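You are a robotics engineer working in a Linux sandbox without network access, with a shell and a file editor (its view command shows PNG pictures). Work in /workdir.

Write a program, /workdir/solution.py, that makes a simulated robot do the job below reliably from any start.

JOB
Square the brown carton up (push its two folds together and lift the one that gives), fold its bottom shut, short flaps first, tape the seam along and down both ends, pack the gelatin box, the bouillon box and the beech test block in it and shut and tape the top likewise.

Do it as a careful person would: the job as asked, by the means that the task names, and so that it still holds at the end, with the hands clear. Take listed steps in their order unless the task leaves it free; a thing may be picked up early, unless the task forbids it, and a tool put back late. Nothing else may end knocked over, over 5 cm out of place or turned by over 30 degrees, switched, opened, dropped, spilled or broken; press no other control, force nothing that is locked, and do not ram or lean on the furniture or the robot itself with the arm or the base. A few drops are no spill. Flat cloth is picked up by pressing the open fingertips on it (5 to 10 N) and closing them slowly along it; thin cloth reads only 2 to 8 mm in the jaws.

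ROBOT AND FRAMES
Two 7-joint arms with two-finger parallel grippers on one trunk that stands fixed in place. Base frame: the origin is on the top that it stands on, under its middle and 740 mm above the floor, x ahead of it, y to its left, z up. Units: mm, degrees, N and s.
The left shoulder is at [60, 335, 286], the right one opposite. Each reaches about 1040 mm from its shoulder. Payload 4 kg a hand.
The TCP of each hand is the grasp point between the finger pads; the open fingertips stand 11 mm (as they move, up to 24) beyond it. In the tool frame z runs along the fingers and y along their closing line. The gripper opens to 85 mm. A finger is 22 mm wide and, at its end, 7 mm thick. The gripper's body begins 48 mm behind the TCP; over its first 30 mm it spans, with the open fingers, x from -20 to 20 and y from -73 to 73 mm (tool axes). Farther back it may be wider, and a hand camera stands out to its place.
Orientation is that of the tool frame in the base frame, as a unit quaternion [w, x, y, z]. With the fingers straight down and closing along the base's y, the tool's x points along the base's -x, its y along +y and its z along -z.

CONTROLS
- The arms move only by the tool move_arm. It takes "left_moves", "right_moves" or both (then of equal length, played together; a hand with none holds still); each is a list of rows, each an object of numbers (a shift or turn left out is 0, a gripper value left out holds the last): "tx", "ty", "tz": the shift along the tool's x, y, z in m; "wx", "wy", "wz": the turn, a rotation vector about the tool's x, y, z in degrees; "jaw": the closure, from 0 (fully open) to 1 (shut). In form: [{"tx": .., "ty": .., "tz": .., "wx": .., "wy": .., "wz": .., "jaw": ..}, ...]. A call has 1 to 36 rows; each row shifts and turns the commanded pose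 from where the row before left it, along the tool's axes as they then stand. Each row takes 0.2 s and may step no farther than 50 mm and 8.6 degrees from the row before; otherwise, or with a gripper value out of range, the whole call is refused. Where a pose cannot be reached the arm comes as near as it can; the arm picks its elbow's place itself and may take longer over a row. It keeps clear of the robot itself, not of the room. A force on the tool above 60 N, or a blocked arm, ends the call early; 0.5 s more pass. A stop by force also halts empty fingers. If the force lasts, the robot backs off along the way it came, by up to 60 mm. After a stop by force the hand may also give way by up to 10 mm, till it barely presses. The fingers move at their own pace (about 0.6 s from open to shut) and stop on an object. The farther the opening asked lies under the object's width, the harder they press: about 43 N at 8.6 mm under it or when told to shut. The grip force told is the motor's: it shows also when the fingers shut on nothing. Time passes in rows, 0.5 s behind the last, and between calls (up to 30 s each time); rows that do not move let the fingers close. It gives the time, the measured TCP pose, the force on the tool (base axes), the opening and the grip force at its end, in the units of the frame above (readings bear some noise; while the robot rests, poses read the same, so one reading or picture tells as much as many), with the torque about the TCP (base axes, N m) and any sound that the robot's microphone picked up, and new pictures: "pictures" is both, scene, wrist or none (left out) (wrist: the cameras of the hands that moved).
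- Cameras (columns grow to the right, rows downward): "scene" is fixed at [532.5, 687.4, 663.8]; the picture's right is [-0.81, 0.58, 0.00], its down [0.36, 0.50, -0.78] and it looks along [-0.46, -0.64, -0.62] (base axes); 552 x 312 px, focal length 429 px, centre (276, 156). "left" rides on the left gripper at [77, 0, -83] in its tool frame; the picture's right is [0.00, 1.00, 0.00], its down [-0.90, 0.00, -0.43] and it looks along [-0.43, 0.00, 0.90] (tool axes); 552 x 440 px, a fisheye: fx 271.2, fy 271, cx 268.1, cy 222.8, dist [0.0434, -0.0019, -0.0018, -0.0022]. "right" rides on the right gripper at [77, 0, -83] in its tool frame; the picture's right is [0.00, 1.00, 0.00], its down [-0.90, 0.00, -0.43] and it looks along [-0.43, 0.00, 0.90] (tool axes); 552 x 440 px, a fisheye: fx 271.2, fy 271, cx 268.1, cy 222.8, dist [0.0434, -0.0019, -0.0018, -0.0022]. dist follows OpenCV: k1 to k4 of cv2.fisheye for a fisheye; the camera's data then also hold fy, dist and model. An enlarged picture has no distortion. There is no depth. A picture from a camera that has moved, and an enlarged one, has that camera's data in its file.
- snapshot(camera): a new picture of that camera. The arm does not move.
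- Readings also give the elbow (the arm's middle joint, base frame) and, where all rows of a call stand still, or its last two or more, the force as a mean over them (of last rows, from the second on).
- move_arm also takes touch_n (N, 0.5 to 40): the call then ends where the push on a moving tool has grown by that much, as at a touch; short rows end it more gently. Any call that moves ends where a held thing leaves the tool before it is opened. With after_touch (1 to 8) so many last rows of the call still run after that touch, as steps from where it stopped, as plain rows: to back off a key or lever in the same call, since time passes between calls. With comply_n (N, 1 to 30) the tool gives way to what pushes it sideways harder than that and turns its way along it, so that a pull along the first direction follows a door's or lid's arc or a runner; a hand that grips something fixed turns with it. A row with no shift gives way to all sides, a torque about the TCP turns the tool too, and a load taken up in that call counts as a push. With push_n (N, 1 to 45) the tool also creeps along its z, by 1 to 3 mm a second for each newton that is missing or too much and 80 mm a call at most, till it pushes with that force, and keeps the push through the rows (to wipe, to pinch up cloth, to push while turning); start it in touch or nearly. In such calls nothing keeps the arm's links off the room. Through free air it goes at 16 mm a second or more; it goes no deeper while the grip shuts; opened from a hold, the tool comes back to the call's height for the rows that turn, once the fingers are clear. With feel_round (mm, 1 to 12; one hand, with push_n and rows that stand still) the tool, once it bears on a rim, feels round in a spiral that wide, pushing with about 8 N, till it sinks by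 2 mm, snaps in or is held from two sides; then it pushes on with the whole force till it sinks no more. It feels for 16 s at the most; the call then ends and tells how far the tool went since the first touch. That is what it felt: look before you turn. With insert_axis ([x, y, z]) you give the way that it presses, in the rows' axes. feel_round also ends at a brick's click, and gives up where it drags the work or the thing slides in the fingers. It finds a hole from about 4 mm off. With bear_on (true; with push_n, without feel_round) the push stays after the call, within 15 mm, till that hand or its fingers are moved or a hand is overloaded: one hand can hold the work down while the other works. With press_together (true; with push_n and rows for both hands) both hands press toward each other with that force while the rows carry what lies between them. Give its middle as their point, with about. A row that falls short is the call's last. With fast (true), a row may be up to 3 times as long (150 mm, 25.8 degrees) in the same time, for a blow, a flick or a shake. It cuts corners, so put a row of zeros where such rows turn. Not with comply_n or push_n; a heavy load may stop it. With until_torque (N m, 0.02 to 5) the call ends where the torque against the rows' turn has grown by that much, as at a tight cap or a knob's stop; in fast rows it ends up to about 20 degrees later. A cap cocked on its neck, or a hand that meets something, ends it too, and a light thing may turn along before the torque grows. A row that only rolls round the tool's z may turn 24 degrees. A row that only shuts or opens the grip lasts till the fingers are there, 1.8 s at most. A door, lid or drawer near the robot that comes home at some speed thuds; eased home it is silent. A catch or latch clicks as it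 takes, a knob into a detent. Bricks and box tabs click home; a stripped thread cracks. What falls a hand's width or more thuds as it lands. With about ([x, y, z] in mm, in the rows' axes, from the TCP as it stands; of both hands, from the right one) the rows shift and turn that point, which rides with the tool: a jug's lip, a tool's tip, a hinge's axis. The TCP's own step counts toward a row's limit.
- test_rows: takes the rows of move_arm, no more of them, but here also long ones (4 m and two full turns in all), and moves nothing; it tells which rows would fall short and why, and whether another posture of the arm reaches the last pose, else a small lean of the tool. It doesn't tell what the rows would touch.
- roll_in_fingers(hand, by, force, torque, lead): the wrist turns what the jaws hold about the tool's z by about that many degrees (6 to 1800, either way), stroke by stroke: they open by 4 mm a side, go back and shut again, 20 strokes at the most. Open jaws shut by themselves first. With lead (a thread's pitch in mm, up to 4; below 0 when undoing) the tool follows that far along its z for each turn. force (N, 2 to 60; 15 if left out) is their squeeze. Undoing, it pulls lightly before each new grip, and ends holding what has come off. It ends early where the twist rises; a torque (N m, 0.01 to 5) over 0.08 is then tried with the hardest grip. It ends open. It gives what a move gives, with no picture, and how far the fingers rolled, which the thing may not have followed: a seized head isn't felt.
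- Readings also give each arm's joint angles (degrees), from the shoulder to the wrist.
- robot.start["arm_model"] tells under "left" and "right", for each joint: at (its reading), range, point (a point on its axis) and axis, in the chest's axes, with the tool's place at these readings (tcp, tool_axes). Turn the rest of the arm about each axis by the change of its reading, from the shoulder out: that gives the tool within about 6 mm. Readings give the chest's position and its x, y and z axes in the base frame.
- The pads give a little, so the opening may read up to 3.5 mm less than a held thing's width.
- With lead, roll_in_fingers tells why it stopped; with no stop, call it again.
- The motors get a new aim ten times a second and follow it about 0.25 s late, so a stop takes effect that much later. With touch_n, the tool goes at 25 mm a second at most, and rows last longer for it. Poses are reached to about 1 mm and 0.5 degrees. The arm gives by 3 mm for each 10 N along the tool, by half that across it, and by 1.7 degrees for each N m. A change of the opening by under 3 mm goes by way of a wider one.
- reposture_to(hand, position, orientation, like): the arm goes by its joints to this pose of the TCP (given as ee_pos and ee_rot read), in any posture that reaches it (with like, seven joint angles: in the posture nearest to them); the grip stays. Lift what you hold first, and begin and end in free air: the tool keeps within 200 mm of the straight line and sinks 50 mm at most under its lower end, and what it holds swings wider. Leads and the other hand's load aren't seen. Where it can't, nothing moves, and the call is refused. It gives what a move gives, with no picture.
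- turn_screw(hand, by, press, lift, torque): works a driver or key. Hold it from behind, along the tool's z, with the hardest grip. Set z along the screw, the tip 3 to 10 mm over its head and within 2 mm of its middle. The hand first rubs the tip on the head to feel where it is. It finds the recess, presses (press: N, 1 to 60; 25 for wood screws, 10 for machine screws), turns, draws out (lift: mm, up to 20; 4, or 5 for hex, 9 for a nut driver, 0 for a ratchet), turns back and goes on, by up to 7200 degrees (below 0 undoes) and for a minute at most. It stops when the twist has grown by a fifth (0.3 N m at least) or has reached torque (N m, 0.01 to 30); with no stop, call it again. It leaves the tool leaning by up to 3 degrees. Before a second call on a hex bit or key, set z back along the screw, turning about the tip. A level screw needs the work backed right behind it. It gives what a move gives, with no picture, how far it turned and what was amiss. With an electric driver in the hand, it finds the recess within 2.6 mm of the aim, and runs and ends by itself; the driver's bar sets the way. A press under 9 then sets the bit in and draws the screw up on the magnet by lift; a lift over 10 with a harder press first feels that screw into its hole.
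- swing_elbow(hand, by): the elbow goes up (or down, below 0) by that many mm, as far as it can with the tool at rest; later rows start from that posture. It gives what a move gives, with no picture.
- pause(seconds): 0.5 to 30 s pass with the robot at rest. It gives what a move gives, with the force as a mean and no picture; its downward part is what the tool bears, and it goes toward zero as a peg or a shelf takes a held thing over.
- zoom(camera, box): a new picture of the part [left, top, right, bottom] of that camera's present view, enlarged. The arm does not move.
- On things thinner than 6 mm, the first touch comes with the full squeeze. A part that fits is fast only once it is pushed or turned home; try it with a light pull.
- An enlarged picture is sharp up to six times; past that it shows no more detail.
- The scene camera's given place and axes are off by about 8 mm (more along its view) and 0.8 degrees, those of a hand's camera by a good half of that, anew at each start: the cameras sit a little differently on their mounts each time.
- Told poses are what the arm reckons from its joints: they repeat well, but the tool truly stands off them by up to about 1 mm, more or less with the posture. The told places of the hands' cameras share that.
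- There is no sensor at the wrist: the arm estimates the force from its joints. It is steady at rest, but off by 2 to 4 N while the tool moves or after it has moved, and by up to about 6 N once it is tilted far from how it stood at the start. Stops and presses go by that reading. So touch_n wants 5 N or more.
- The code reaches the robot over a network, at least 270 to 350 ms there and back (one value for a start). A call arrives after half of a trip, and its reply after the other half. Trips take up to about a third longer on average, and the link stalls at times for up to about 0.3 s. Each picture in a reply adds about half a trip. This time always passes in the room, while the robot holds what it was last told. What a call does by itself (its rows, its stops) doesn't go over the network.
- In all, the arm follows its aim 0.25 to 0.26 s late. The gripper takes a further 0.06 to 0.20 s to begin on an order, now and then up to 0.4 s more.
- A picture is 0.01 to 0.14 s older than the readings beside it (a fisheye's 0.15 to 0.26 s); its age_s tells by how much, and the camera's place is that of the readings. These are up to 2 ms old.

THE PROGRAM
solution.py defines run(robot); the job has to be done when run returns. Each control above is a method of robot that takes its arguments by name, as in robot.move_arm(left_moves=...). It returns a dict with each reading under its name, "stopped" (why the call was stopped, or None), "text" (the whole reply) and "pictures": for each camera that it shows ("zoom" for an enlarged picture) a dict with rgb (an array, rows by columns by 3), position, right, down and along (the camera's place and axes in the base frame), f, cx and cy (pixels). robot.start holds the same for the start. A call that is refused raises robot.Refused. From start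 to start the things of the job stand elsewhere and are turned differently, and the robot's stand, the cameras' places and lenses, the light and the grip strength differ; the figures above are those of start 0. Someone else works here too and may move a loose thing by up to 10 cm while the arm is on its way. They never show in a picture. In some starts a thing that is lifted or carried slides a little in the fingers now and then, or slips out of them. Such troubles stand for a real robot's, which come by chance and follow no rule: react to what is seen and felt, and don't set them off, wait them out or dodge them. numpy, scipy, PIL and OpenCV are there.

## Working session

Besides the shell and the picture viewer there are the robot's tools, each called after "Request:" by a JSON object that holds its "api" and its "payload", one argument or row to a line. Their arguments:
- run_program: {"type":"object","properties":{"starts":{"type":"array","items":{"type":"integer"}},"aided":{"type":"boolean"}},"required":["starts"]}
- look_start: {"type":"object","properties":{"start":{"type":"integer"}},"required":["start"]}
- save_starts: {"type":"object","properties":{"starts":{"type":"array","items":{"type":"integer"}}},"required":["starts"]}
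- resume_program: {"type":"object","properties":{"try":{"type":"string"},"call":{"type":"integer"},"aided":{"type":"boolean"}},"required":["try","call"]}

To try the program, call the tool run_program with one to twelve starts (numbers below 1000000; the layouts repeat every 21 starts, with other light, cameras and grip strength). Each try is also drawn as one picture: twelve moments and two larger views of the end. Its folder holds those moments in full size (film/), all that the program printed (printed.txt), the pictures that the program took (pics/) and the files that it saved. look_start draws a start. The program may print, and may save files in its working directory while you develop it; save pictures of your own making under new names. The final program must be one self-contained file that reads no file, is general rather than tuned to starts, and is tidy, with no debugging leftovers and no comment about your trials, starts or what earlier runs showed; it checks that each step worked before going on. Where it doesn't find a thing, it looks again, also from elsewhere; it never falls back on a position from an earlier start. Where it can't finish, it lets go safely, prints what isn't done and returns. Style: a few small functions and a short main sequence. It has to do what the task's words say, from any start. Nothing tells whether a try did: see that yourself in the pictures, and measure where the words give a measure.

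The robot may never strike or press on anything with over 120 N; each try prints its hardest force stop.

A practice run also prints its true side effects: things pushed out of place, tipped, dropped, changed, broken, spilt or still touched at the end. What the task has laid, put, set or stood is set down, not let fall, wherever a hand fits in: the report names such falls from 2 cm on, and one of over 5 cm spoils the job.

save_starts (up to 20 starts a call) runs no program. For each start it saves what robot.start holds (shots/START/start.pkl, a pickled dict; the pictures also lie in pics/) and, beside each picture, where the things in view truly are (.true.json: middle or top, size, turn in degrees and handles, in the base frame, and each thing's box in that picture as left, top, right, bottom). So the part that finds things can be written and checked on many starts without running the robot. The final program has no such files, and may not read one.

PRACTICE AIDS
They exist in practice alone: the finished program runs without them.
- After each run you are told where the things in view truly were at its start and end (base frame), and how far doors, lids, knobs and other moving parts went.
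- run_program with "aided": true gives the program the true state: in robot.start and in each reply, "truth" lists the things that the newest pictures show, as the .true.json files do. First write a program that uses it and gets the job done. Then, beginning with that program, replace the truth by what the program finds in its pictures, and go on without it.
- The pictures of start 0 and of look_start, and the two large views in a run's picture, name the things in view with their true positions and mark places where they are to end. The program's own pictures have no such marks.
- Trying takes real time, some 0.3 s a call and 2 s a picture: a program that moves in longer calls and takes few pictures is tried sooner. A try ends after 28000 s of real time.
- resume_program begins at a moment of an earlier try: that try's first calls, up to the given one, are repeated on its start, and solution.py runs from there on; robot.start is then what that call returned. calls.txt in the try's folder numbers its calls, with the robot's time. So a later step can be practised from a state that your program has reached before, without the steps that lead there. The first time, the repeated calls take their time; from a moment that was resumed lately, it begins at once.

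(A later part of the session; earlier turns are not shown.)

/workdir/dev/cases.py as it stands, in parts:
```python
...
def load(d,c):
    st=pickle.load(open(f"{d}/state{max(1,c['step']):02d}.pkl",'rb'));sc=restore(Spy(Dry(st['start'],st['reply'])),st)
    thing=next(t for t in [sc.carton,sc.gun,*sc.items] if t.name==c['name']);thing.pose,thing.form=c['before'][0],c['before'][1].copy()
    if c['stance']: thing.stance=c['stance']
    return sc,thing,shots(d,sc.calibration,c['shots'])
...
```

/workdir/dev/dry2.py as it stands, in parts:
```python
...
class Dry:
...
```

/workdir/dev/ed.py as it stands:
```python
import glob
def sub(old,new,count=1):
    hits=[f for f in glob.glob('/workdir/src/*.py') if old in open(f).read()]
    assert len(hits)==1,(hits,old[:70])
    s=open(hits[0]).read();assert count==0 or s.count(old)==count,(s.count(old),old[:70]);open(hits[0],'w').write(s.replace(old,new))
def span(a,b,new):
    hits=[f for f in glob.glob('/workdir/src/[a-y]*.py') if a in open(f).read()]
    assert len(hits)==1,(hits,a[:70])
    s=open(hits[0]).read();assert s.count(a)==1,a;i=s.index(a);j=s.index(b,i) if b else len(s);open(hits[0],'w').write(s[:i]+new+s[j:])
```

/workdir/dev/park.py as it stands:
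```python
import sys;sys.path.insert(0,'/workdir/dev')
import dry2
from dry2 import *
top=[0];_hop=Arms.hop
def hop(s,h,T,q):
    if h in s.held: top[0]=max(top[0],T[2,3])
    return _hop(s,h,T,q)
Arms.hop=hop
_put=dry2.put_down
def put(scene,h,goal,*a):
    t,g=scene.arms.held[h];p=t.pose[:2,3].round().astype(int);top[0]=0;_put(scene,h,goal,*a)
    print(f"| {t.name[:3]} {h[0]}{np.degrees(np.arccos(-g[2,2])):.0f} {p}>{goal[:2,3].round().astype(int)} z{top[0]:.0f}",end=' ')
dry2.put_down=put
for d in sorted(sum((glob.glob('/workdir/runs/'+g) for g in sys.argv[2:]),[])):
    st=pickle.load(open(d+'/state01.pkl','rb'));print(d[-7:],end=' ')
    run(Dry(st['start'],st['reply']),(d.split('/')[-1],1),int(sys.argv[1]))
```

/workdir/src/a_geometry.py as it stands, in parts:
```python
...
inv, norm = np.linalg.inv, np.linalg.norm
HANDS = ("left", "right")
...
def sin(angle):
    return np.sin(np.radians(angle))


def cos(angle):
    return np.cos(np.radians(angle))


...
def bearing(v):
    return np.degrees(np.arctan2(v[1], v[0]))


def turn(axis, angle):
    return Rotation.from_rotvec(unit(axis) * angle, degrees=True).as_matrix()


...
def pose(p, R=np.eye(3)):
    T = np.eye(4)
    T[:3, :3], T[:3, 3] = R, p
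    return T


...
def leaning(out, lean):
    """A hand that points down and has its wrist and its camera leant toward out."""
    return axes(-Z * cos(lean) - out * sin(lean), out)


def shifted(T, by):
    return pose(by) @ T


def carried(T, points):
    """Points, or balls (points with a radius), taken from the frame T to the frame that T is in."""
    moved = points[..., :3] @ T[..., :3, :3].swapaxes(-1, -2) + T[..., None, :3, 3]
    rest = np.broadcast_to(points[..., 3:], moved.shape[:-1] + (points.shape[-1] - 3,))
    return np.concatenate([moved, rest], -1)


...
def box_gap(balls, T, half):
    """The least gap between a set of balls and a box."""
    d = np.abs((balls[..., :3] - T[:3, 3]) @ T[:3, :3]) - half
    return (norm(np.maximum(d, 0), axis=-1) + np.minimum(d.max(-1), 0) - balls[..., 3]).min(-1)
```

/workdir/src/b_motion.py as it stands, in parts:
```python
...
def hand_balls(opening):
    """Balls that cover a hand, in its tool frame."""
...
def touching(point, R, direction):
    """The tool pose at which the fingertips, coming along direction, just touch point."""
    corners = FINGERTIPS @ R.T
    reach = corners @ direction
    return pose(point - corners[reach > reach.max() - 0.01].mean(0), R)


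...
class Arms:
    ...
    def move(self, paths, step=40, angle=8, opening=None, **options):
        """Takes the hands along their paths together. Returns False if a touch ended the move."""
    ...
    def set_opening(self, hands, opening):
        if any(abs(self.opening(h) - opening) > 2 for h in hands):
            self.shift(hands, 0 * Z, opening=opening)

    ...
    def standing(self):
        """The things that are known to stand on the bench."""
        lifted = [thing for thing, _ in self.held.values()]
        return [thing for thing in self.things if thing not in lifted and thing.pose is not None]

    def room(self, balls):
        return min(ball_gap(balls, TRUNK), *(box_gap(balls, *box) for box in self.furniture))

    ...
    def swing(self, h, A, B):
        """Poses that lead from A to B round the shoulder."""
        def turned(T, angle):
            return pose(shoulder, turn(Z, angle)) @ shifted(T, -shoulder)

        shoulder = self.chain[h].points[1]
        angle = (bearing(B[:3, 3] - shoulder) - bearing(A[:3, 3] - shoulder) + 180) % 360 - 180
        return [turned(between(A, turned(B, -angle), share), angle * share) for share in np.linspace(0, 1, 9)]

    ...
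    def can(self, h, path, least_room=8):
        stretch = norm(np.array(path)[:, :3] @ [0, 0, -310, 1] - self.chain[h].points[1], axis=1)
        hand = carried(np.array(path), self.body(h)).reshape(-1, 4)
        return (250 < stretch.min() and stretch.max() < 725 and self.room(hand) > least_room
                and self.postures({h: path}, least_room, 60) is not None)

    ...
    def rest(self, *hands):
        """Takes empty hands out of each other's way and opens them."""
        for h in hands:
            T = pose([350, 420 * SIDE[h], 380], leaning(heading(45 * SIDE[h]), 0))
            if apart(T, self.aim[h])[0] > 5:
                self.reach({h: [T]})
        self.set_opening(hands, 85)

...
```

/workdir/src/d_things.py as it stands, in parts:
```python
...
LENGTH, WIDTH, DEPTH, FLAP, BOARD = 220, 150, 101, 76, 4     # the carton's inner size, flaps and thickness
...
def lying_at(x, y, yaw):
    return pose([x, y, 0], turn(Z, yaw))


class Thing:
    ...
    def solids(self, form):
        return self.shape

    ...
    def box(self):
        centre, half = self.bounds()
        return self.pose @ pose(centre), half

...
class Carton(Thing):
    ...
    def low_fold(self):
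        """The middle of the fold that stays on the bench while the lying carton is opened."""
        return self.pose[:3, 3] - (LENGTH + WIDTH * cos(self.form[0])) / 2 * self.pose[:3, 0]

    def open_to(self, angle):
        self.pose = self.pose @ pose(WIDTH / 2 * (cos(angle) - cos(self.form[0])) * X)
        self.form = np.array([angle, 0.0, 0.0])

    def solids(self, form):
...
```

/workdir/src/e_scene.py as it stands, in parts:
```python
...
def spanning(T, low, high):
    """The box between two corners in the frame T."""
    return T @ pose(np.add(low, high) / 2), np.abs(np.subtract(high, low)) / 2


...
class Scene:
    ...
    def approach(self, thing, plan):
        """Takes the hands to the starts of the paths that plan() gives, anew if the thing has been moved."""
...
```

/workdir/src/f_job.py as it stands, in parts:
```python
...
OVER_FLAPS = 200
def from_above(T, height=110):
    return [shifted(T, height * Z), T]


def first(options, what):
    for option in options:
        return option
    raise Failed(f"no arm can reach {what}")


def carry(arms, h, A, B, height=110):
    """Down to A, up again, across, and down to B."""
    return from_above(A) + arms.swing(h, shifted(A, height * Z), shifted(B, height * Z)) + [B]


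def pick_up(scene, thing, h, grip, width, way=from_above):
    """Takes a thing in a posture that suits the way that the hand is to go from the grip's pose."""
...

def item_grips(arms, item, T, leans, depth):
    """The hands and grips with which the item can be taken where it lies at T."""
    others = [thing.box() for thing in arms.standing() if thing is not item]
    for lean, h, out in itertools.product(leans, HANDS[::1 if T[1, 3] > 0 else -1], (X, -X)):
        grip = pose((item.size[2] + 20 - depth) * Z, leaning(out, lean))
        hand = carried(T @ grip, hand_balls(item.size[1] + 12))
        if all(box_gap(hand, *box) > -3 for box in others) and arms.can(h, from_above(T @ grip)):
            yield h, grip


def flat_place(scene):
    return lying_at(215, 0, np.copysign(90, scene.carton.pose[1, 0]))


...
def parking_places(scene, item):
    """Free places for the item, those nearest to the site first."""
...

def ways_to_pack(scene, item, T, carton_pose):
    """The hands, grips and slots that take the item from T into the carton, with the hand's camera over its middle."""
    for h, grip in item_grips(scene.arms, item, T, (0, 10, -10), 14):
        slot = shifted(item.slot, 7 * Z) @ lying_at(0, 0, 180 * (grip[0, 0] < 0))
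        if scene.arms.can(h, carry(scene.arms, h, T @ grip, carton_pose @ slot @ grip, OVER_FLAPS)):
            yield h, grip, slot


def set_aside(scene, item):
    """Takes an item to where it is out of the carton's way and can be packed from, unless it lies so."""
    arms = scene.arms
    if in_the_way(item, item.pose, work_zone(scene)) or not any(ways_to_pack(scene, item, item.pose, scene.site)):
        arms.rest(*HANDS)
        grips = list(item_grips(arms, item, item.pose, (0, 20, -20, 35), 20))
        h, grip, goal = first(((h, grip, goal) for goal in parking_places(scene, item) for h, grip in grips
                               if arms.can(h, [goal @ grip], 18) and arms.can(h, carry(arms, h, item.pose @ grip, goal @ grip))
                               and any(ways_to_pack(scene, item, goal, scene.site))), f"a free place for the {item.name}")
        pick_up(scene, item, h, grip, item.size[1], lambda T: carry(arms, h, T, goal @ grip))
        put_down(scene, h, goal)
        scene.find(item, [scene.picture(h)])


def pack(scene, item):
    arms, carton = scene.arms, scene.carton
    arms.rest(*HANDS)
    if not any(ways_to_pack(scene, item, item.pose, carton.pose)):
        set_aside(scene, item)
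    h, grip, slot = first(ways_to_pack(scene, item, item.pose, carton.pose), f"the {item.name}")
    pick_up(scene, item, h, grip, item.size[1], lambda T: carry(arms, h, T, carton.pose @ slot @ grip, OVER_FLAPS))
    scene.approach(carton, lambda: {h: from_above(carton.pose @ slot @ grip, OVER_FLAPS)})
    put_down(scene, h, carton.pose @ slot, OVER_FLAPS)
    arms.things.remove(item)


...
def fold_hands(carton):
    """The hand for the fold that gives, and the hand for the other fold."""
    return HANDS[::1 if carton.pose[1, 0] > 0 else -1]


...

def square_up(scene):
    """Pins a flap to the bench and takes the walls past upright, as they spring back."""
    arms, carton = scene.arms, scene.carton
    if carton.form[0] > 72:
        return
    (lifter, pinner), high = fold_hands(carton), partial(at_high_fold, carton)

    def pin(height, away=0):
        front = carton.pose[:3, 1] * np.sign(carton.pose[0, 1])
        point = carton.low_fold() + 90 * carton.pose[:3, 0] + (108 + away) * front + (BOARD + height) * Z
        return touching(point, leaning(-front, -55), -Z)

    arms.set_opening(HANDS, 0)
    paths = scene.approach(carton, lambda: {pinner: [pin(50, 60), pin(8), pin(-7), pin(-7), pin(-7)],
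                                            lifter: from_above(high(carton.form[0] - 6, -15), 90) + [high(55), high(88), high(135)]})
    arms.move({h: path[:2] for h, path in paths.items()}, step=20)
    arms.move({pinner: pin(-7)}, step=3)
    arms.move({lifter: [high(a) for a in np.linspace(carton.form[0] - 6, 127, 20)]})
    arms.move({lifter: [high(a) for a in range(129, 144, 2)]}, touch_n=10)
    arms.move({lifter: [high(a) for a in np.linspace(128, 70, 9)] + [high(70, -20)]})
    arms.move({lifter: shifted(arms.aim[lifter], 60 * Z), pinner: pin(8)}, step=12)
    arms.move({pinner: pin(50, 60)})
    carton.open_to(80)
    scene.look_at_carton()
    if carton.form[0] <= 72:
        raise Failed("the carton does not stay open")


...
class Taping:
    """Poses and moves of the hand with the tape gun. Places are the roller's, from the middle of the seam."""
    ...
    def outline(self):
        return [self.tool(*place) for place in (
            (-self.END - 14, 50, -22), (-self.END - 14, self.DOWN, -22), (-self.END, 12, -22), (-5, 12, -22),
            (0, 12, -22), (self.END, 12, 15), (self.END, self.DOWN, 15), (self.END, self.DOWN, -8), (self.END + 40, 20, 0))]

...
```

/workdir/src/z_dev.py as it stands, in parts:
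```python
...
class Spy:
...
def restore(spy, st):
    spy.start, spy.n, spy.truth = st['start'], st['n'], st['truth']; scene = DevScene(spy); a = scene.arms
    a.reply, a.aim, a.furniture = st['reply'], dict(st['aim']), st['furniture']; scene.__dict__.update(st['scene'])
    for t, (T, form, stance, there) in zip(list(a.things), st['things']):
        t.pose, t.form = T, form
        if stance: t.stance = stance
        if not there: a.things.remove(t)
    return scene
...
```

```bash
cd /workdir && cat > /tmp/e.py <<'EOF'
import sys;sys.path.insert(0,'/workdir/dev')
from ed import *
span('def ways_to_pack(','def set_aside(','''def ways_to_pack(scene, item, T, carton_pose, room):
    """The hands, grips and slots that take the item from T into the carton, with the hand's camera over its middle."""
    open_carton = spanning(carton_pose, [-114, -125, 0], [114, 125, 180])
    for h, grip in item_grips(scene.arms, item, T, (0, 10, -10), 14):
        slot = shifted(item.slot, 7 * Z) @ lying_at(0, 0, 180 * (grip[0, 0] < 0))
        if (box_gap(carried(T @ grip, hand_balls(85)), *open_carton) > room - 5
                and scene.arms.can(h, carry(scene.arms, h, T @ grip, carton_pose @ slot @ grip, OVER_FLAPS), room)):
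            yield h, grip, slot


''')
sub('ways_to_pack(scene, item, item.pose, scene.site)','ways_to_pack(scene, item, item.pose, scene.site, 12)')
sub('ways_to_pack(scene, item, goal, scene.site)','ways_to_pack(scene, item, goal, scene.site, 15)')
sub('ways_to_pack(scene, item, item.pose, carton.pose)','ways_to_pack(scene, item, item.pose, carton.pose, 3)',2)
EOF
python3 /tmp/e.py; cat > dev/all.sh <<'EOF'
#!/bin/bash
# all.sh STOP : dry run of every layout
cd /workdir; export OMP_NUM_THREADS=1
(timeout 560 python3 -u dev/park.py ${1:-99} '036*' '042_start[14]' 2>&1 | grep -v -e WHY -e prefix -e 'trunk other' > /tmp/p1.txt & timeout 560 python3 -u dev/park.py ${1:-99} '042_start1?' '042_start[5-8]' 2>&1 | grep -v -e WHY -e prefix -e 'trunk other' > /tmp/p2.txt; wait); cat /tmp/p1.txt /tmp/p2.txt | sed -E 's/ +/ /g; s/\[ /[/g; s/tap (l|r)([0-9]+) [^z]*z/tap \1\2 z/g; s/>\[(198 -111|263 -113|230 -41)\]//g; s/ z(14.|24.)//g'
EOF
bash dev/all.sh; OMP_NUM_THREADS=1 python3 dev/park.py 7 036_start2 036_start14
```

```text
_start0 | gel l0 [58 -194]>[16 -160] | bou r35 [163 -244]>[256 -368] | bee l20 [262 -198]>[-48 -208] | tap l45 z216 | gel l0 [16 -160] | bou r10 [256 -368] | bee l0 [-48 -208] | tap l45 z195 reached 18 call 364 clock 932 real 15
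start12 | gel l0 [84 -158]>[416 -96] | bou r0 [301 -28]>[416 -16] | bee l0 [194 -124]>[16 -160] | tap l45 z757 | gel r0 [416 -96] | bou r0 [416 -16] | bee l10 [16 -160] | tap l45 z845 reached 18 call 366 clock 952 real 86
FAILED 6 square it up Failed('out of reach for the left and the right arm')
reached 6 call 95 clock 247 real 7
start16 | bou r35 [110 -173]>[256 -368] | bee l0 [254 -210]>[-64 -96] | tap l45 | gel l0 [0 -208] | bou r10 [256 -368] | bee l0 [-64 -96] | tap l45 reached 18 call 347 clock 892 real 13
start19 | gel l0 [92 -200]>[416 -16] | bou l0 [175 42]>[16 -176] | bee r0 [331 -94]>[400 -112] | tap l45 z537 | gel r0 [416 -16] | bou l10 [16 -176] | bee r10 [400 -112] | tap l45 z285 reached 18 call 374 clock 966 real 39
FAILED 6 square it up Failed('out of reach for the left and the right arm')
reached 6 call 88 clock 240 real 10
_start3 | gel r0 [280 -80]>[416 -96] | bou r20 [112 -178]>[16 -176] | bee l0 [322 48]>[400 0] | tap l45 z201 | gel r0 [416 -96] | bou l10 [16 -176] | bee r10 [400 0] | tap l45 z289 reached 18 call 375 clock 953 real 110
_start9 | gel l0 [69 -102]>[16 -128] | bou r20 [207 -64]>[256 -368] | bee l20 [209 -169]>[16 -224] | tap l45 | gel l0 [16 -128] | bou r10 [256 -368] | bee l10 [16 -224] | tap l45 z194 reached 18 call 362 clock 939 real 18
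_start1 | gel l0 [8 -207]>[16 -160] | bou r20 [244 -247]>[256 -368] | bee l0 [166 -88]>[-80 -96] | tap l45 z216 | gel l0 [16 -160] | bou r10 [256 -368] | bee l0 [-80 -96] | tap l45 z195 reached 18 call 358 clock 926 real 29
_start4 | gel l0 [106 -142]>[416 -96] | bou l0 [256 -90]>[16 -176] | bee l0 [348 48]>[400 0] | tap l45 z279 | gel r0 [416 -96] | bou l10 [16 -176] | bee r10 [400 0] | tap l45 z540 reached 18 call 361 clock 948 real 79
start10 | gel l0 [100 -170]>[416 -96] | bou r0 [196 -2]>[416 -16] | bee l0 [302 76]>[16 -160] | tap l45 z311 | gel r0 [416 -96] | bou r0 [416 -16] | bee l10 [16 -160] | tap l45 z208 reached 18 call 355 clock 925 real 114
start11 | bou l20 [127 -229]>[-48 -128] | bee l20 [216 -94]>[224 -368] | tap l45 z214 | gel l10 [-5 -224] | bou l0 [-48 -128] | bee l10 [224 -368] | tap l45 z195 reached 18 call 352 clock 919 real 14
start13 | gel l0 [82 -146]>[416 -96] | bou l0 [154 -77]>[16 -176] | bee l0 [344 4]>[400 0] | tap l45 z643 | gel r0 [416 -96] | bou l10 [16 -176] | bee r10 [400 0] | tap l45 z736 reached 18 call 363 clock 950 real 53
start15 | gel l0 [151 -93]>[16 -160] | bou r20 [252 -159]>[256 -368] | bee l20 [144 -243]>[-48 -208] | tap l45 z216 | gel l0 [16 -160] | bou r10 [256 -368] | bee l0 [-48 -208] | tap l45 z195 reached 18 call 355 clock 920 real 16
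start17 | gel l0 [98 -121]>[416 -96] | bou l0 [217 14]>[416 -16] | bee l0 [312 72]>[32 -176] | tap l45 z292 | gel r0 [416 -96] | bou r0 [416 -16] | bee l10 [32 -176] | tap l45 z328 reached 18 call 361 clock 936 real 99
start18 | gel l0 [132 -175]>[416 -96] | bou r0 [278 -70]>[416 -16] | bee l0 [132 -54]>[16 -160] | tap l45 z292 | gel r0 [416 -96] | bou r0 [416 -16] | bee l10 [16 -160] | tap l45 z236 reached 18 call 353 clock 922 real 91
_start5 | gel l0 [93 -117]>[416 -128] | bou r0 [332 -12]>[416 -48] | bee l0 [222 10]>[16 -160] | tap l45 | gel r0 [416 -128] | bou r0 [416 -48] | bee l10 [16 -160] | tap l45 z509 reached 18 call 357 clock 947 real 72
_start6 | gel l0 [50 -136]>[16 -160] | bou r35 [191 -244]>[256 -368] | bee l0 [162 -70]>[-48 -208] | tap l45 z213 | gel l0 [16 -160] | bou r10 [256 -368] | bee l0 [-48 -208] | tap l45 z195 reached 18 call 360 clock 946 real 16
_start7 | gel l0 [80 -136]>[416 -96] | bou l0 [188 42]>[416 -16] | bee l0 [326 56]>[32 -176] | tap l45 z200 | gel r0 [416 -96] | bou r0 [416 -16] | bee l10 [32 -176] | tap l45 z237 reached 18 call 371 clock 947 real 74
_start8 
start14 | gel r0 [200 307]>[352 272] z140 | bou r0 [179 178]>[ 16 112] z142 | bee r20 [ 11 238]>[  0 224] z145 WHY left runs 69 stretch [639. 613. 587. 589. 589. 589.]
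   trunk other self self2 furn*5 things table [ 141.  245.  242.  102.  -70.  753.  347.  431. -131.  203.  145.]
WHY right runs 79 stretch [367. 357. 348. 343. 350. 358. 368. 383. 399. 416. 432. 450. 471.]
   trunk other self self2 furn*5 things table [ 47. 161. 102. 131. 193. 391. 559. 651.  45. 193. 224.]
FAILED 6 square it up Failed('out of reach for the left and the right arm')
reached 6 call 95 clock 247 real 7
_start2 | gel l0 [316 239]>[352 272] z140 | bou r0 [ 60 139]>[ 16 176] z142 | bee l35 [118 230]>[240 368] z145 WHY left runs 66 stretch [635. 609. 584. 586. 586. 586.]
   trunk other self self2 furn*5 things table [ 141.  245.  242.  102.  -76.  749.  349.  434. -116.  203.  145.]
WHY right runs 79 stretch [369. 358. 350. 344. 351. 360. 369. 384. 400. 417. 433. 452. 472.]
   trunk other self self2 furn*5 things table [131. 193. 108. 155. 115. 116. 563. 655. 100. 204. 224.]
FAILED 6 square it up Failed('out of reach for the left and the right arm')
reached 6 call 88 clock 240 real 9
```

```bash
cd /workdir && python3 - <<'EOF'
import pickle,numpy as np
np.set_printoptions(precision=2,suppress=True,linewidth=200)
for r in ('036_start2','036_start14'):
    st=pickle.load(open(f'runs/{r}/state01.pkl','rb'))
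    print(r,[ (t[0][:2,3].round(), round(np.degrees(np.arctan2(t[0][1,0],t[0][0,0])))) for t in st['things']])
    for T,h in st['furniture']:
        C=np.array([[a,b,c] for a in(-1,1) for b in(-1,1) for c in(-1,1)])*h@T[:3,:3].T+T[:3,3]
        print(C.min(0).round(),C.max(0).round())
    print(C.round().tolist())
EOF
ls runs/036_start2 runs/036_start2/film | head -40
```

```text
036_start2 [(array([ 171., -112.]), -85), (array([ 114., -498.]), -11), (array([316., 239.]), -108), (array([ 60., 139.]), -84), (array([118., 230.]), -55)]
[  599. -2116.     0.] [2305. 1908. 2000.]
[-1715. -2150.     0.] [2305. -690. 2000.]
[-1753.   597.     0.] [ 265. 1879.   45.]
[297. 732. -94.] [ 659. 1884.  283.]
[ 406. -225.  -94.] [758. 212. 283.]
[[406.0, 207.0, 0.0], [520.0, 209.0, 283.0], [638.0, 211.0, -94.0], [752.0, 212.0, 189.0], [412.0, -225.0, 0.0], [527.0, -223.0, 283.0], [644.0, -221.0, -94.0], [758.0, -220.0, 189.0]]
036_start14 [(array([ 184., -112.]), -97), (array([ 102., -510.]), 4), (array([200., 307.]), -124), (array([179., 178.]), -179), (array([ 11., 238.]), -70)]
[  632. -2124.     0.] [2276. 1876. 2000.]
[-1724. -2124.     0.] [2276. -720. 2000.]
[-1724.   622.     0.] [ 276. 1876.   45.]
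[326. 727. -94.] [ 672. 1876.  283.]
[ 350. -241.  -94.] [753. 240. 283.]
[[410.0, 240.0, 0.0], [524.0, 224.0, 283.0], [640.0, 207.0, -94.0], [753.0, 191.0, 189.0], [350.0, -193.0, 0.0], [463.0, -209.0, 283.0], [579.0, -225.0, -94.0], [692.0, -241.0, 189.0]]
runs/036_start2:
calls.txt
cases.pkl
film
film.png
log.txt
pics
printed.txt
shot004.pkl
shot006.pkl
shot008.pkl
shot010.pkl
shot013.pkl
shot015.pkl
shot017.pkl
shot019.pkl
solution.py
state00.pkl
state01.pkl

runs/036_start2/film:
00_0s.png
01_8s.png
02_13s.png
03_19s.png
04_24s.png
05_34s.png
06_34s.png
07_40s.png
08_49s.png
09_57s.png
10_66s.png
11_67s.png
```

View /workdir/runs/036_start14/film.png

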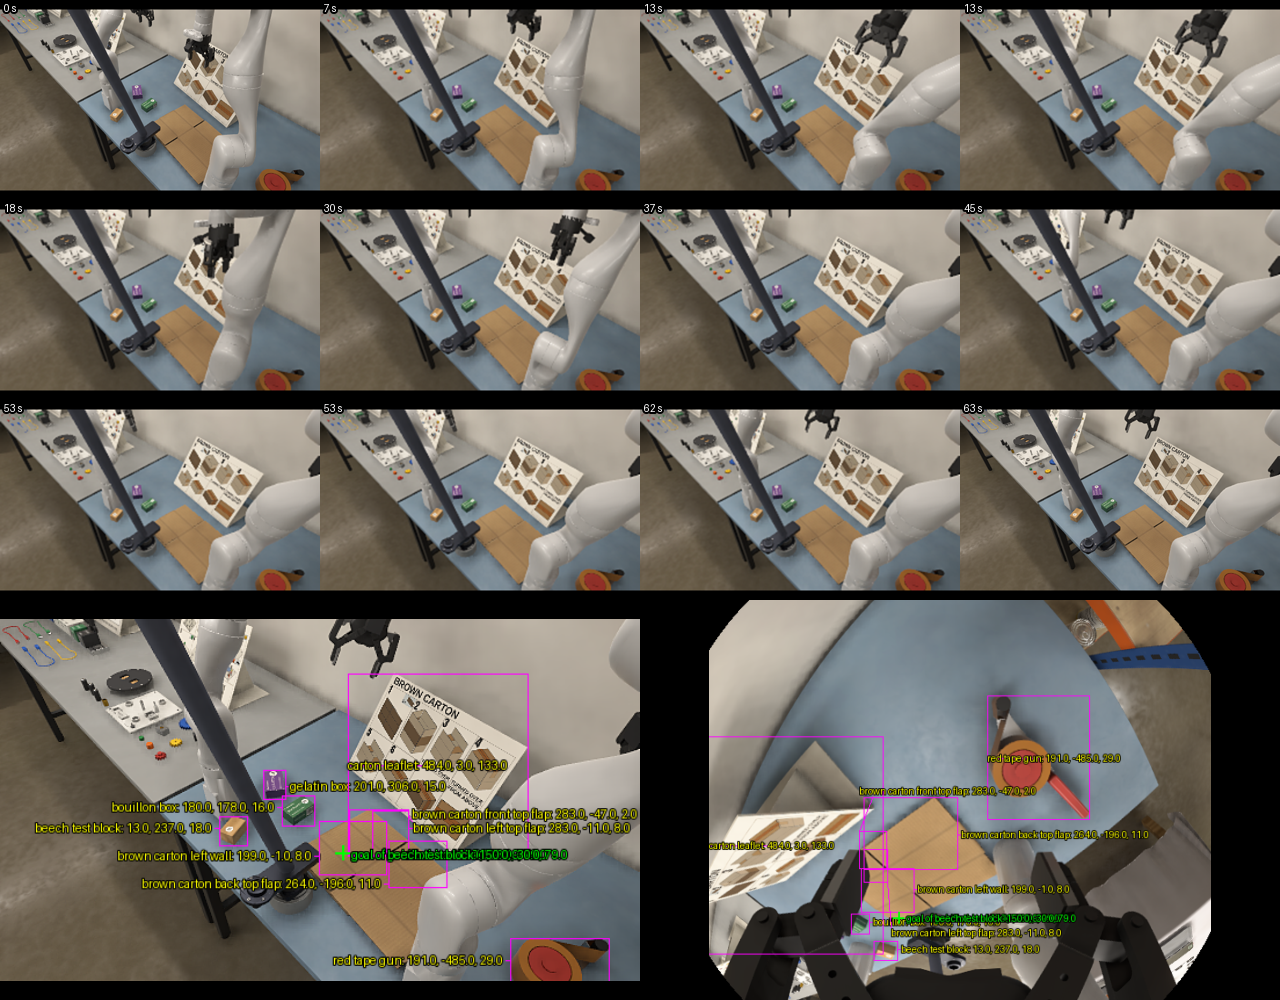

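```bash
cd /workdir && cat > /tmp/t.py <<'EOF'
import sys;sys.path.insert(0,'/workdir/dev')
from dry2 import *
def sgap(balls,S):
    o=S[0];E=np.array([S[4]-o,S[2]-o,S[1]-o]);L=norm(E,axis=1)
    return box_gap(balls,pose(S.mean(0),(E/L[:,None]).T),L/2)
for r in ('036_start2','036_start14'):
  st=pickle.load(open(f'runs/{r}/state01.pkl','rb'));scene=restore(Spy(Dry(st['start'],st['reply'])),st);arms=scene.arms;carton=scene.carton
  for it in scene.items: arms.things.remove(it)
  arms.rest(*HANDS);arms.set_opening(HANDS,0)
  carton.pose=flat_place(scene);carton.form=np.array([2.,0,0]);lifter,pinner=fold_hands(carton)
  for end in (1,-1):
   for along in (90,120):
    for az,lean in ((0,55),(0,30),(30,55),(45,55),(45,45),(45,35),(60,55),(60,45),(60,65),(70,65)):
      front=carton.pose[:3,1]*np.sign(carton.pose[0,1])*end;e=carton.pose[:3,0];d=front*cos(az)-e*sin(az)
      def pin(hh,away=0): return touching(carton.low_fold()+along*e+112*front+away*d+(BOARD+hh)*Z,leaning(-d,-lean),-Z)
      B=carried(pin(0),hand_balls(0));g=[]
      for a in (33,60,90,120,143):
        carton.open_to(a);S=carried(carton.pose,carton.solids(carton.form));S=[s for s in S if s[:,2].max()>12]
        g.append(min(sgap(B,s) for s in S))
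      carton.open_to(33)
      print(r[-2:],end,along,az,lean,np.round(g),'room',round(arms.room(B)),round(arms.room(carried(pin(40,40),hand_balls(0)))),arms.can(pinner,[pin(40,40),pin(0)],0))
EOF
OMP_NUM_THREADS=1 python3 /tmp/t.py | awk '$1=="14"'
```

```text
14 1 90 0 55 [ 2. 17. 15. 17. 29.] room -130 -107 False
14 1 90 0 30 [-11.  -1. -21.  -1.  -1.] room -16 -34 False
14 1 90 30 55 [-9.  1.  8. 10. 18.] room -64 -61 False
14 1 90 45 55 [-12.  -8.  -5.   3.  12.] room -31 -28 False
14 1 90 45 45 [-13. -10. -18.  -2.   2.] room -18 -11 False
14 1 90 45 35 [-13. -13. -20.  -4.  -6.] room 15 7 True
14 1 90 60 55 [-13.  -7.  -9.  -5.  -1.] room 3 4 True
14 1 90 60 45 [-13. -10. -22.  -4.  -6.] room 11 12 True
14 1 90 60 65 [-11.  -6. -14.   2.  10.] room -5 -4 False
14 1 90 70 65 [-11.  -8. -13. -18.  -7.] room 5 12 True
14 1 120 0 55 [16. 17. 15. 17. 12.] room -128 -106 False
14 1 120 0 30 [ -1.  -1. -21.  -1.  -0.] room -20 -35 False
14 1 120 30 55 [ 6.  5.  8. 10. 18.] room -93 -82 False
14 1 120 45 55 [  0. -10.   1.   3.  12.] room -52 -41 False
14 1 120 45 45 [  3.  -8. -18.  -2.   2.] room -22 -29 False
14 1 120 45 35 [  1.  -5. -20.  -4.  -6.] room 11 3 True
14 1 120 60 55 [  1. -11.  -9.  -5.  -1.] room -1 0 False
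14 1 120 60 45 [  2.  -8. -22.  -4.  -6.] room 7 8 True
14 1 120 60 65 [ -5. -12.   4.   2.  10.] room -14 -7 False
14 1 120 70 65 [ -5. -11. -15. -18.  -7.] room 1 8 True
14 -1 90 0 55 [ 2. 17. 15. 17. 29.] room 0 7 False
14 -1 90 0 30 [-11.  -1. -21.  -1.  -1.] room 8 20 True
14 -1 90 30 55 [-9.  1.  8. 10. 18.] room 31 61 False
14 -1 90 45 55 [-12.  -8.  -5.   3.  12.] room 41 46 False
14 -1 90 45 45 [-13. -10. -18.  -2.   2.] room 38 45 False
14 -1 90 45 35 [-13. -13. -20.  -4.  -6.] room 40 50 False
14 -1 90 60 55 [-13.  -7.  -9.  -5.  -1.] room -18 -8 False
14 -1 90 60 45 [-13. -10. -22.  -4.  -6.] room -11 -13 False
14 -1 90 60 65 [-11.  -6. -14.   2.  10.] room -13 -8 False
14 -1 90 70 65 [-11.  -8. -13. -18.  -7.] room -54 -42 False
14 -1 120 0 55 [16. 17. 15. 17. 12.] room -29 -20 False
14 -1 120 0 30 [ -1.  -1. -21.  -1.  -0.] room -15 -1 False
14 -1 120 30 55 [ 6.  5.  8. 10. 18.] room 6 32 False
14 -1 120 45 55 [  0. -10.   1.   3.  12.] room 22 51 False
14 -1 120 45 45 [  3.  -8. -18.  -2.   2.] room 19 49 False
14 -1 120 45 35 [  1.  -5. -20.  -4.  -6.] room 10 45 False
14 -1 120 60 55 [  1. -11.  -9.  -5.  -1.] room 0 -1 False
14 -1 120 60 45 [  2.  -8. -22.  -4.  -6.] room 14 3 False
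14 -1 120 60 65 [ -5. -12.   4.   2.  10.] room -2 6 False
14 -1 120 70 65 [ -5. -11. -15. -18.  -7.] room -46 -40 False
```

```bash
cd /workdir && cat > /tmp/t.py <<'EOF'
import sys;sys.path.insert(0,'/workdir/dev')
from dry2 import *
def sgap(balls,S):
    o=S[0];E=np.array([S[4]-o,S[2]-o,S[1]-o]);L=norm(E,axis=1)
    return box_gap(balls,pose(S.mean(0),(E/L[:,None]).T),L/2)
r='036_start14'
st=pickle.load(open(f'runs/{r}/state01.pkl','rb'));scene=restore(Spy(Dry(st['start'],st['reply'])),st);arms=scene.arms;carton=scene.carton
for it in scene.items: arms.things.remove(it)
arms.rest(*HANDS);arms.set_opening(HANDS,0)
carton.pose=flat_place(scene);carton.form=np.array([2.,0,0]);lifter,pinner=fold_hands(carton);S=[]
for a in (30,45,60,75,90,105,120,143):
    carton.open_to(a);S+=[s for s in carried(carton.pose,carton.solids(carton.form)) if s[:,2].max()>12]
carton.open_to(33);res=[]
for end,along,az,lean,roll in itertools.product((1,-1),(90,110,130),(0,15,25,35,45,55,65),(25,35,45,55,65,72),(0,90,180,-90)):
    front=carton.pose[:3,1]*np.sign(carton.pose[0,1])*end;e=carton.pose[:3,0];d=front*cos(az)-e*sin(az)
    P=[touching(carton.low_fold()+along*e+112*front+away*d+(BOARD+hh)*Z,leaning(-d,-lean)@turn(Z,roll),-Z) for hh,away in((40,30),(0,0))]
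    B=carried(P[1],hand_balls(0));g=min(sgap(B,s) for s in S);room=min(arms.room(carried(T,hand_balls(0))) for T in P);low=(B[:,2]-B[:,3])[B[:,3]>18].min()
    res.append((min(g,room,low),end,along,az,lean,roll,round(g),round(room),P))
res.sort(key=lambda r:-r[0])
for r in res[:26]: print(r[1:-1],arms.can(pinner,r[-1],5))
EOF
OMP_NUM_THREADS=1 python3 /tmp/t.py
```

```text
(-1, 110, 25, 65, 0, 3, 4) False
(-1, 130, 25, 55, -90, 5, 5) False
(-1, 110, 15, 55, -90, 2, 6) True
(-1, 130, 35, 55, -90, 1, 23) False
(-1, 110, 25, 55, -90, 0, 25) True
(-1, 90, 15, 65, 0, 0, 9) True
(-1, 110, 35, 65, 0, 0, 17) True
(-1, 90, 0, 55, 0, -1, 0) False
(-1, 130, 35, 65, 0, 2, -1) False
(-1, 110, 15, 55, 0, 1, -1) False
(-1, 90, 0, 55, 180, -1, 0) False
(-1, 110, 15, 55, 180, 1, -1) False
(-1, 110, 25, 55, 0, -2, 9) True
(-1, 110, 25, 55, 180, -2, 9) True
(-1, 110, 35, 55, -90, -2, 41) False
(-1, 110, 35, 55, 90, -2, 13) False
(-1, 90, 0, 55, -90, -3, 0) False
(-1, 130, 45, 55, 90, -4, 15) False
(-1, 110, 45, 55, 90, -4, 34) False
(-1, 130, 35, 55, 90, 1, -5) False
(-1, 90, 25, 65, 0, -5, 21) True
(-1, 90, 0, 65, 0, 6, -5) False
(-1, 110, 25, 55, 90, 0, -5) False
(-1, 110, 25, 45, 180, -5, 5) False
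(-1, 110, 35, 55, 0, -5, 19) False
(-1, 110, 35, 55, 180, -5, 19) False
```

```bash
cd /workdir && cat > /tmp/e.py <<'EOF'
import sys;sys.path.insert(0,'/workdir/dev')
from ed import *
span('def square_up(scene):','    arms.move({lifter: [high(a) for a in np.linspace(carton.form[0] - 6, 127, 20)]})','''def pinning(carton, end):
    """The path on which the fingertips pin the lower flap to the bench at the far end (1) or the near end (-1)."""
    e, out = carton.pose[:3, 0], end * carton.pose[:3, 1] * np.sign(carton.pose[0, 1])
    R = leaning(-out, -55) if end > 0 else leaning(e * sin(28) - out * cos(28), -65)
    T = touching(carton.low_fold() + 98 * e + 110 * out + BOARD * Z, R, -Z)
    return [shifted(T, 8 * Z - 50 * R[:, 2]), shifted(T, 8 * Z)] + 3 * [shifted(T, -7 * Z)]


def square_up(scene):
    """Pins a flap to the bench and takes the walls past upright, as they spring back."""
    arms, carton = scene.arms, scene.carton
    if carton.form[0] > 72:
        return
    (lifter, pinner), high = fold_hands(carton), partial(at_high_fold, carton)
    arms.set_opening(HANDS, 0)
    end = first((end for end in (1, -1) if arms.can(pinner, pinning(carton, end), 0)), "a flap to pin")
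    paths = scene.approach(carton, lambda: {pinner: pinning(carton, end),
                                            lifter: from_above(high(carton.form[0] - 6, -15), 90) + [high(55), high(88), high(135)]})
    arms.move({h: path[:2] for h, path in paths.items()}, step=20)
    arms.move({pinner: paths[pinner][2]}, step=3)
''')
sub('''pinner: pin(8)}, step=12)
    arms.move({pinner: pin(50, 60)})''','''pinner: paths[pinner][1]}, step=12)
    arms.move({pinner: paths[pinner][0]})''')
span('def item_grips(','def flat_place','''def item_grips(arms, item, T, leans, depth, keep_out=()):
    """The hands and grips with which the item can be taken where it lies at T."""
    boxes = [*keep_out, *(thing.box() for thing in arms.standing() if thing is not item)]
    for lean, h, out in itertools.product(leans, HANDS[::1 if T[1, 3] > 0 else -1], (X, -X)):
        grip = pose((item.size[2] + 20 - depth) * Z, leaning(out, lean))
        hand = carried(T @ grip, hand_balls(item.size[1] + 12))
        if all(box_gap(hand, *box) > -3 for box in boxes) and arms.can(h, from_above(T @ grip)):
            yield h, grip


''')
span('    open_carton = spanning(','def set_aside(','''    open_carton = carton_pose @ pose(90 * Z), np.array([114, 125, 90]) + room
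    for h, grip in item_grips(scene.arms, item, T, (0, 10, -10), 14, [open_carton]):
        slot = shifted(item.slot, 7 * Z) @ lying_at(0, 0, 180 * (grip[0, 0] < 0))
        if scene.arms.can(h, carry(scene.arms, h, T @ grip, carton_pose @ slot @ grip, OVER_FLAPS), room):
            yield h, grip, slot


''')
span('        h, grip, goal = first(((h, grip, goal) for goal in parking_places','        pick_up(scene, item, h, grip, item.size[1], lambda T: carry(arms, h, T, goal @ grip))','''        goals = (goal for goal in parking_places(scene, item) if any(ways_to_pack(scene, item, goal, scene.site, 15)))
        h, grip, goal = first(((h, grip, goal) for goal in goals for h, grip in grips if arms.can(h, [goal @ grip], 18)
                               and arms.can(h, carry(arms, h, item.pose @ grip, goal @ grip))), f"a free place for the {item.name}")
''')
EOF
python3 /tmp/e.py; bash dev/all.sh
```

```text
_start0 | gel l0 [58 -194]>[16 -160] | bou r35 [163 -244]>[256 -368] | bee l20 [262 -198]>[-48 -208] | tap l45 z216 | gel l0 [16 -160] | bou r10 [256 -368] | bee l0 [-48 -208] | tap l45 z195 reached 18 call 365 clock 935 real 21
start12 | gel l0 [84 -158]>[416 -96] | bou r0 [301 -28]>[416 -16] | bee l0 [194 -124]>[16 -160] | tap l45 z508 | gel r0 [416 -96] | bou r0 [416 -16] | bee l10 [16 -160] | tap l45 z566 reached 18 call 369 clock 962 real 30
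start14 | gel r0 [200 307]>[352 272] | bou r0 [179 178]>[16 112] | bee r20 [11 238]>[0 224] | tap r68 z1020 | gel l0 [352 272]>[213 120] | bou r0 [16 112]>[211 55] | bee r20 [0 224]>[32 128] | bee r10 [32 128]>[283 88] | tap r45 z283 reached 18 call 403 clock 1032 real 34
start16 | bou r35 [110 -173]>[256 -368] | bee l0 [254 -210]>[-64 -96] | tap l45 | gel l0 [0 -208] | bou r10 [256 -368] | bee l0 [-64 -96] | tap l45 reached 18 call 348 clock 894 real 18
start19 | gel l0 [92 -200]>[416 -16] | bou l0 [175 42]>[16 -176] | bee r0 [331 -94]>[416 -112] | tap l45 z591 | gel r0 [416 -16] | bou l10 [16 -176] | bee r0 [416 -112] | tap l45 z279 reached 18 call 374 clock 967 real 21
_start2 | gel l0 [316 239]>[352 272] | bou r0 [60 139]>[16 176] | bee l35 [118 230]>[240 368] | tap r68 z313 | gel l0 [352 272]>[213 120] | bou r10 [16 176]>[211 55] | bee r10 [240 368]>[283 88] | tap r58 z373 reached 18 call 382 clock 998 real 24
_start3 | gel r0 [280 -80]>[416 -96] | bou r20 [112 -178]>[16 -176] | bee r0 [322 48]>[-144 80] | tap l45 z216 | gel r0 [416 -96] | bou l10 [16 -176] | bee r10 [-144 80] | tap l45 z214 reached 18 call 372 clock 961 real 64
_start9 | gel l0 [69 -102]>[16 -128] | bou r20 [207 -64]>[256 -368] | bee l20 [209 -169]>[16 -224] | tap l45 | gel l0 [16 -128] | bou r10 [256 -368] | bee l10 [16 -224] | tap l45 z194 reached 18 call 367 clock 947 real 20
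_start1 | gel l0 [8 -207]>[16 -160] | bou r20 [244 -247]>[256 -368] | bee l0 [166 -88]>[-80 -96] | tap l45 z216 | gel l0 [16 -160] | bou r10 [256 -368] | bee l0 [-80 -96] | tap l45 z195 reached 18 call 360 clock 928 real 24
_start4 | gel l0 [106 -142]>[416 -96] | bou l0 [256 -90]>[16 -176] | bee r0 [348 48]>[-160 80] | tap l45 z201 | gel r0 [416 -96] | bou l10 [16 -176] | bee r0 [-160 80] | tap l45 z1189 reached 18 call 368 clock 972 real 74
start10 | gel l0 [100 -170]>[416 -96] | bou r0 [196 -2]>[416 -16] | bee l0 [302 76]>[16 -160] | tap l45 z311 | gel r0 [416 -96] | bou r0 [416 -16] | bee l10 [16 -160] | tap l45 z208 reached 18 call 356 clock 927 real 22
start11 | bou l20 [127 -229]>[-48 -128] | bee l20 [216 -94]>[224 -368] | tap l45 z214 | gel l10 [-5 -224] | bou l0 [-48 -128] | bee l10 [224 -368] | tap l45 z195 reached 18 call 354 clock 922 real 21
start13 | gel l0 [82 -146]>[416 -96] | bou l0 [154 -77]>[16 -176] | bee r0 [344 4]>[-160 80] | tap l45 z397 | gel r0 [416 -96] | bou l10 [16 -176] | bee r0 [-160 80] | tap l45 z818 reached 18 call 367 clock 973 real 76
start15 | gel l0 [151 -93]>[16 -160] | bou r20 [252 -159]>[256 -368] | bee l20 [144 -243]>[-48 -208] | tap l45 z216 | gel l0 [16 -160] | bou r10 [256 -368] | bee l0 [-48 -208] | tap l45 z195 reached 18 call 358 clock 925 real 21
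start17 | gel l0 [98 -121]>[416 -96] | bou l0 [217 14]>[416 -16] | bee l0 [312 72]>[32 -176] | tap l45 z292 | gel r0 [416 -96] | bou r0 [416 -16] | bee l10 [32 -176] | tap l45 z328 reached 18 call 361 clock 936 real 19
start18 | gel l0 [132 -175]>[416 -96] | bou r0 [278 -70]>[416 -16] | bee l0 [132 -54]>[16 -160] | tap l45 z226 | gel r0 [416 -96] | bou r0 [416 -16] | bee l10 [16 -160] | tap l45 z271 reached 18 call 353 clock 916 real 22
_start5 | gel l0 [93 -117]>[416 -128] | bou r0 [332 -12]>[416 -48] | bee l0 [222 10]>[16 -160] | tap l45 z230 | gel r0 [416 -128] | bou r0 [416 -48] | bee l10 [16 -160] | tap l45 z1192 reached 18 call 360 clock 948 real 22
_start6 | gel l0 [50 -136]>[16 -160] | bou r35 [191 -244]>[256 -368] | bee l0 [162 -70]>[-48 -208] | tap l45 z213 | gel l0 [16 -160] | bou r10 [256 -368] | bee l0 [-48 -208] | tap l45 z195 reached 18 call 361 clock 949 real 21
_start7 | gel l0 [80 -136]>[416 -96] | bou l0 [188 42]>[416 -16] | bee l0 [326 56]>[32 -176] | tap l45 z200 | gel r0 [416 -96] | bou r0 [416 -16] | bee l10 [32 -176] | tap l45 z237 reached 18 call 371 clock 946 real 20
_start8 | gel l0 [130 -168]>[416 -96] | bou l0 [168 10]>[416 -16] | bee l0 [232 -69]>[32 -176] | tap l45 | gel r0 [416 -96] | bou r0 [416 -16] | bee l10 [32 -176] | tap l45 z225 reached 18 call 358 clock 930 real 20
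```

```bash
cd /workdir && cat > /tmp/e.py <<'EOF'
import sys;sys.path.insert(0,'/workdir/dev')
from ed import *
sub('''angle = (bearing(B[:3, 3] - shoulder) - bearing(A[:3, 3] - shoulder) + 180) % 360 - 180''','''angle = bearing(B[:3, 3] - shoulder) - bearing(A[:3, 3] - shoulder)''')
sub('''"""Poses that lead from A to B round the shoulder."""''','''"""Poses that lead from A to B round the front of the shoulder."""''')
sub('np.array([114, 125, 90]) + room\n','np.array([110, 121, 90]) + room / 2\n')
EOF
python3 /tmp/e.py; sed -i 's/top\[0\]=0;_put/_put/; s/z{top\[0\]:.0f}",end=. .)/z{top[0]:.0f}",end=" ");top[0]=0/' dev/park.py; bash dev/all.sh | sed -E 's/\| (gel|bou) [^|]*//g'
```

```text
_start0 | bee l20 [262 -198]>[-48 -208] | tap l45 z516 | bee l0 [-48 -208] z312 | tap l45 z807 reached 18 call 365 clock 935 real 22
start12 | bee l35 [194 -124]>[32 -176] | tap l45 z502 | bee l10 [32 -176] z314 | tap l45 z454 reached 18 call 363 clock 938 real 23
start14 | bee r20 [11 238]>[0 224] | tap r68 z1067 | bee r20 [0 224]>[32 128] | bee r10 [32 128]>[283 88] z271 | tap r45 z534 reached 18 call 403 clock 1032 real 34
start16 | bee l0 [254 -210]>[-64 -96] | tap l45 z532 | bee l0 [-64 -96] z313 | tap l45 z398 reached 18 call 348 clock 894 real 18
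start19 | bee l20 [331 -94]>[-64 -160] | tap l45 z506 | bee l0 [-64 -160] z314 | tap l45 z358 reached 18 call 373 clock 963 real 20
_start2 | bee l35 [118 230]>[240 368] | tap r68 z1281 | bee r10 [240 368]>[283 88] z309 | tap r58 z649 reached 18 call 382 clock 998 real 24
_start3 | bee l0 [322 48]>[400 0] | tap l45 z487 | bee r10 [400 0] z345 | tap l45 z492 reached 18 call 372 clock 949 real 23
_start9 | bee l20 [209 -169]>[16 -224] | tap l45 z507 | bee l10 [16 -224] z426 | tap l45 z1032 reached 18 call 367 clock 947 real 20
_start1 | bee l0 [166 -88]>[-80 -96] | tap l45 z554 | bee l0 [-80 -96] z298 | tap l45 z820 reached 18 call 360 clock 928 real 23
_start4 | bee l0 [348 48]>[400 0] | tap l45 z463 | bee r10 [400 0] z391 | tap l45 z536 reached 18 call 357 clock 944 real 18
start10 | bee l0 [302 76]>[16 -160] | tap l45 z438 | bee l10 [16 -160] z304 | tap l45 z428 reached 18 call 353 clock 920 real 24
start11 | bee l20 [216 -94]>[224 -368] | tap l45 z858 | bee l10 [224 -368] z303 | tap l45 z577 reached 18 call 354 clock 922 real 20
start13 | bee l0 [344 4]>[400 0] | tap l45 z643 | bee r10 [400 0] z460 | tap l45 z736 reached 18 call 364 clock 951 real 22
start15 | bee l20 [144 -243]>[-48 -208] | tap l45 z743 | bee l0 [-48 -208] z304 | tap l45 z865 reached 18 call 358 clock 925 real 19
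start17 | bee l0 [312 72]>[32 -176] | tap l45 z937 | bee l10 [32 -176] z299 | tap l45 z408 reached 18 call 354 clock 927 real 20
start18 | bee l0 [132 -54]>[16 -160] | tap l45 z445 | bee l10 [16 -160] z329 | tap l45 z431 reached 18 call 350 clock 915 real 22
_start5 | bee r20 [222 10]>[-160 80] | tap l45 z500 | bee r0 [-160 80] z388 | tap l45 z944 reached 18 call 371 clock 982 real 75
_start6 | bee l0 [162 -70]>[-48 -208] | tap l45 z653 | bee l0 [-48 -208] z412 | tap l45 z440 reached 18 call 361 clock 949 real 19
_start7 | bee l0 [326 56]>[32 -176] | tap l45 z486 | bee l10 [32 -176] z305 | tap l45 z366 reached 18 call 369 clock 942 real 19
_start8 | bee l0 [232 -69]>[32 -176] | tap l45 z615 | bee l10 [32 -176] z266 | tap l45 z464 reached 18 call 356 clock 927 real 19
```

```bash
cd /workdir && cat > /tmp/t.py <<'EOF'
import sys;sys.path.insert(0,'/workdir/dev')
from dry2 import *
for d in sorted(glob.glob('runs/036*')+glob.glob('runs/042_start1[1357]')):
  st=pickle.load(open(f'{d}/state01.pkl','rb'));scene=restore(Spy(Dry(st['start'],st['reply'])),st);arms=scene.arms;carton=scene.carton;gun=scene.gun;h=scene.gun_hand
  for it in scene.items: arms.things.remove(it)
  arms.rest(*HANDS);carton.pose=scene.site;carton.form=np.array([90.,90,45]);print(d[-7:],gun.pose[:2,3].round(),round(bearing(gun.pose[:3,0])),end=' ')
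  for carton.stance in ('inverted','upright'):
    out=[]
    for lean,x in ((45, 28), (45, 8), (52, -10), (58, -24), (68, -24), (25, 28)):
        grip=pose([x,0,31],leaning(X,-lean));O=Taping(scene,grip).outline();T=gun.pose@grip
        s='.'
        if arms.can(h,from_above(T)) and arms.can(h,O):
            s=''
            arms.held[h]=gun,grip
            for lift in (110,200,300):
                s+='01'[int(arms.can(h,from_above(T)+arms.swing(h,shifted(T,lift*Z),shifted(O[0],90*Z))+O,0))]
            del arms.held[h]
        out.append(s)
    print(carton.stance[:3],*out,end=' | ')
  print()
EOF
OMP_NUM_THREADS=1 python3 /tmp/t.py
```

```text
_start0 [178. 533.] -171 inv 111 111 . . . . | upr 111 111 111 . . . | 
start12 [-298.  458.] -127 inv 111 111 . . . . | upr 111 111 111 . . . | 
start14 [ 102. -510.] 4 inv . . . . 000 . | upr . 000 000 000 000 . | 
start16 [133. 486.] -179 inv 111 111 . . . . | upr 111 111 111 . . . | 
start19 [-292.  527.] -130 inv 111 111 . . . . | upr 111 111 111 . . . | 
_start2 [ 114. -498.] -11 inv . . . . 000 . | upr . . . 000 000 . | 
_start3 [-247.  502.] -124 inv 111 111 . . . . | upr 111 111 111 . . . | 
_start9 [218. 476.] 174 inv 111 111 . . . . | upr 111 111 111 . . . | 
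start11 [176. 536.] -170 inv 111 111 . . . . | upr 111 111 111 . . . | 
start13 [-252.  504.] -126 inv 111 111 . . . . | upr 111 111 111 . . . | 
start15 [179. 534.] -171 inv 111 111 . . . . | upr 111 111 111 . . . | 
start17 [-249.  501.] -126 inv 111 111 . . . . | upr 111 111 111 . . . | 
```

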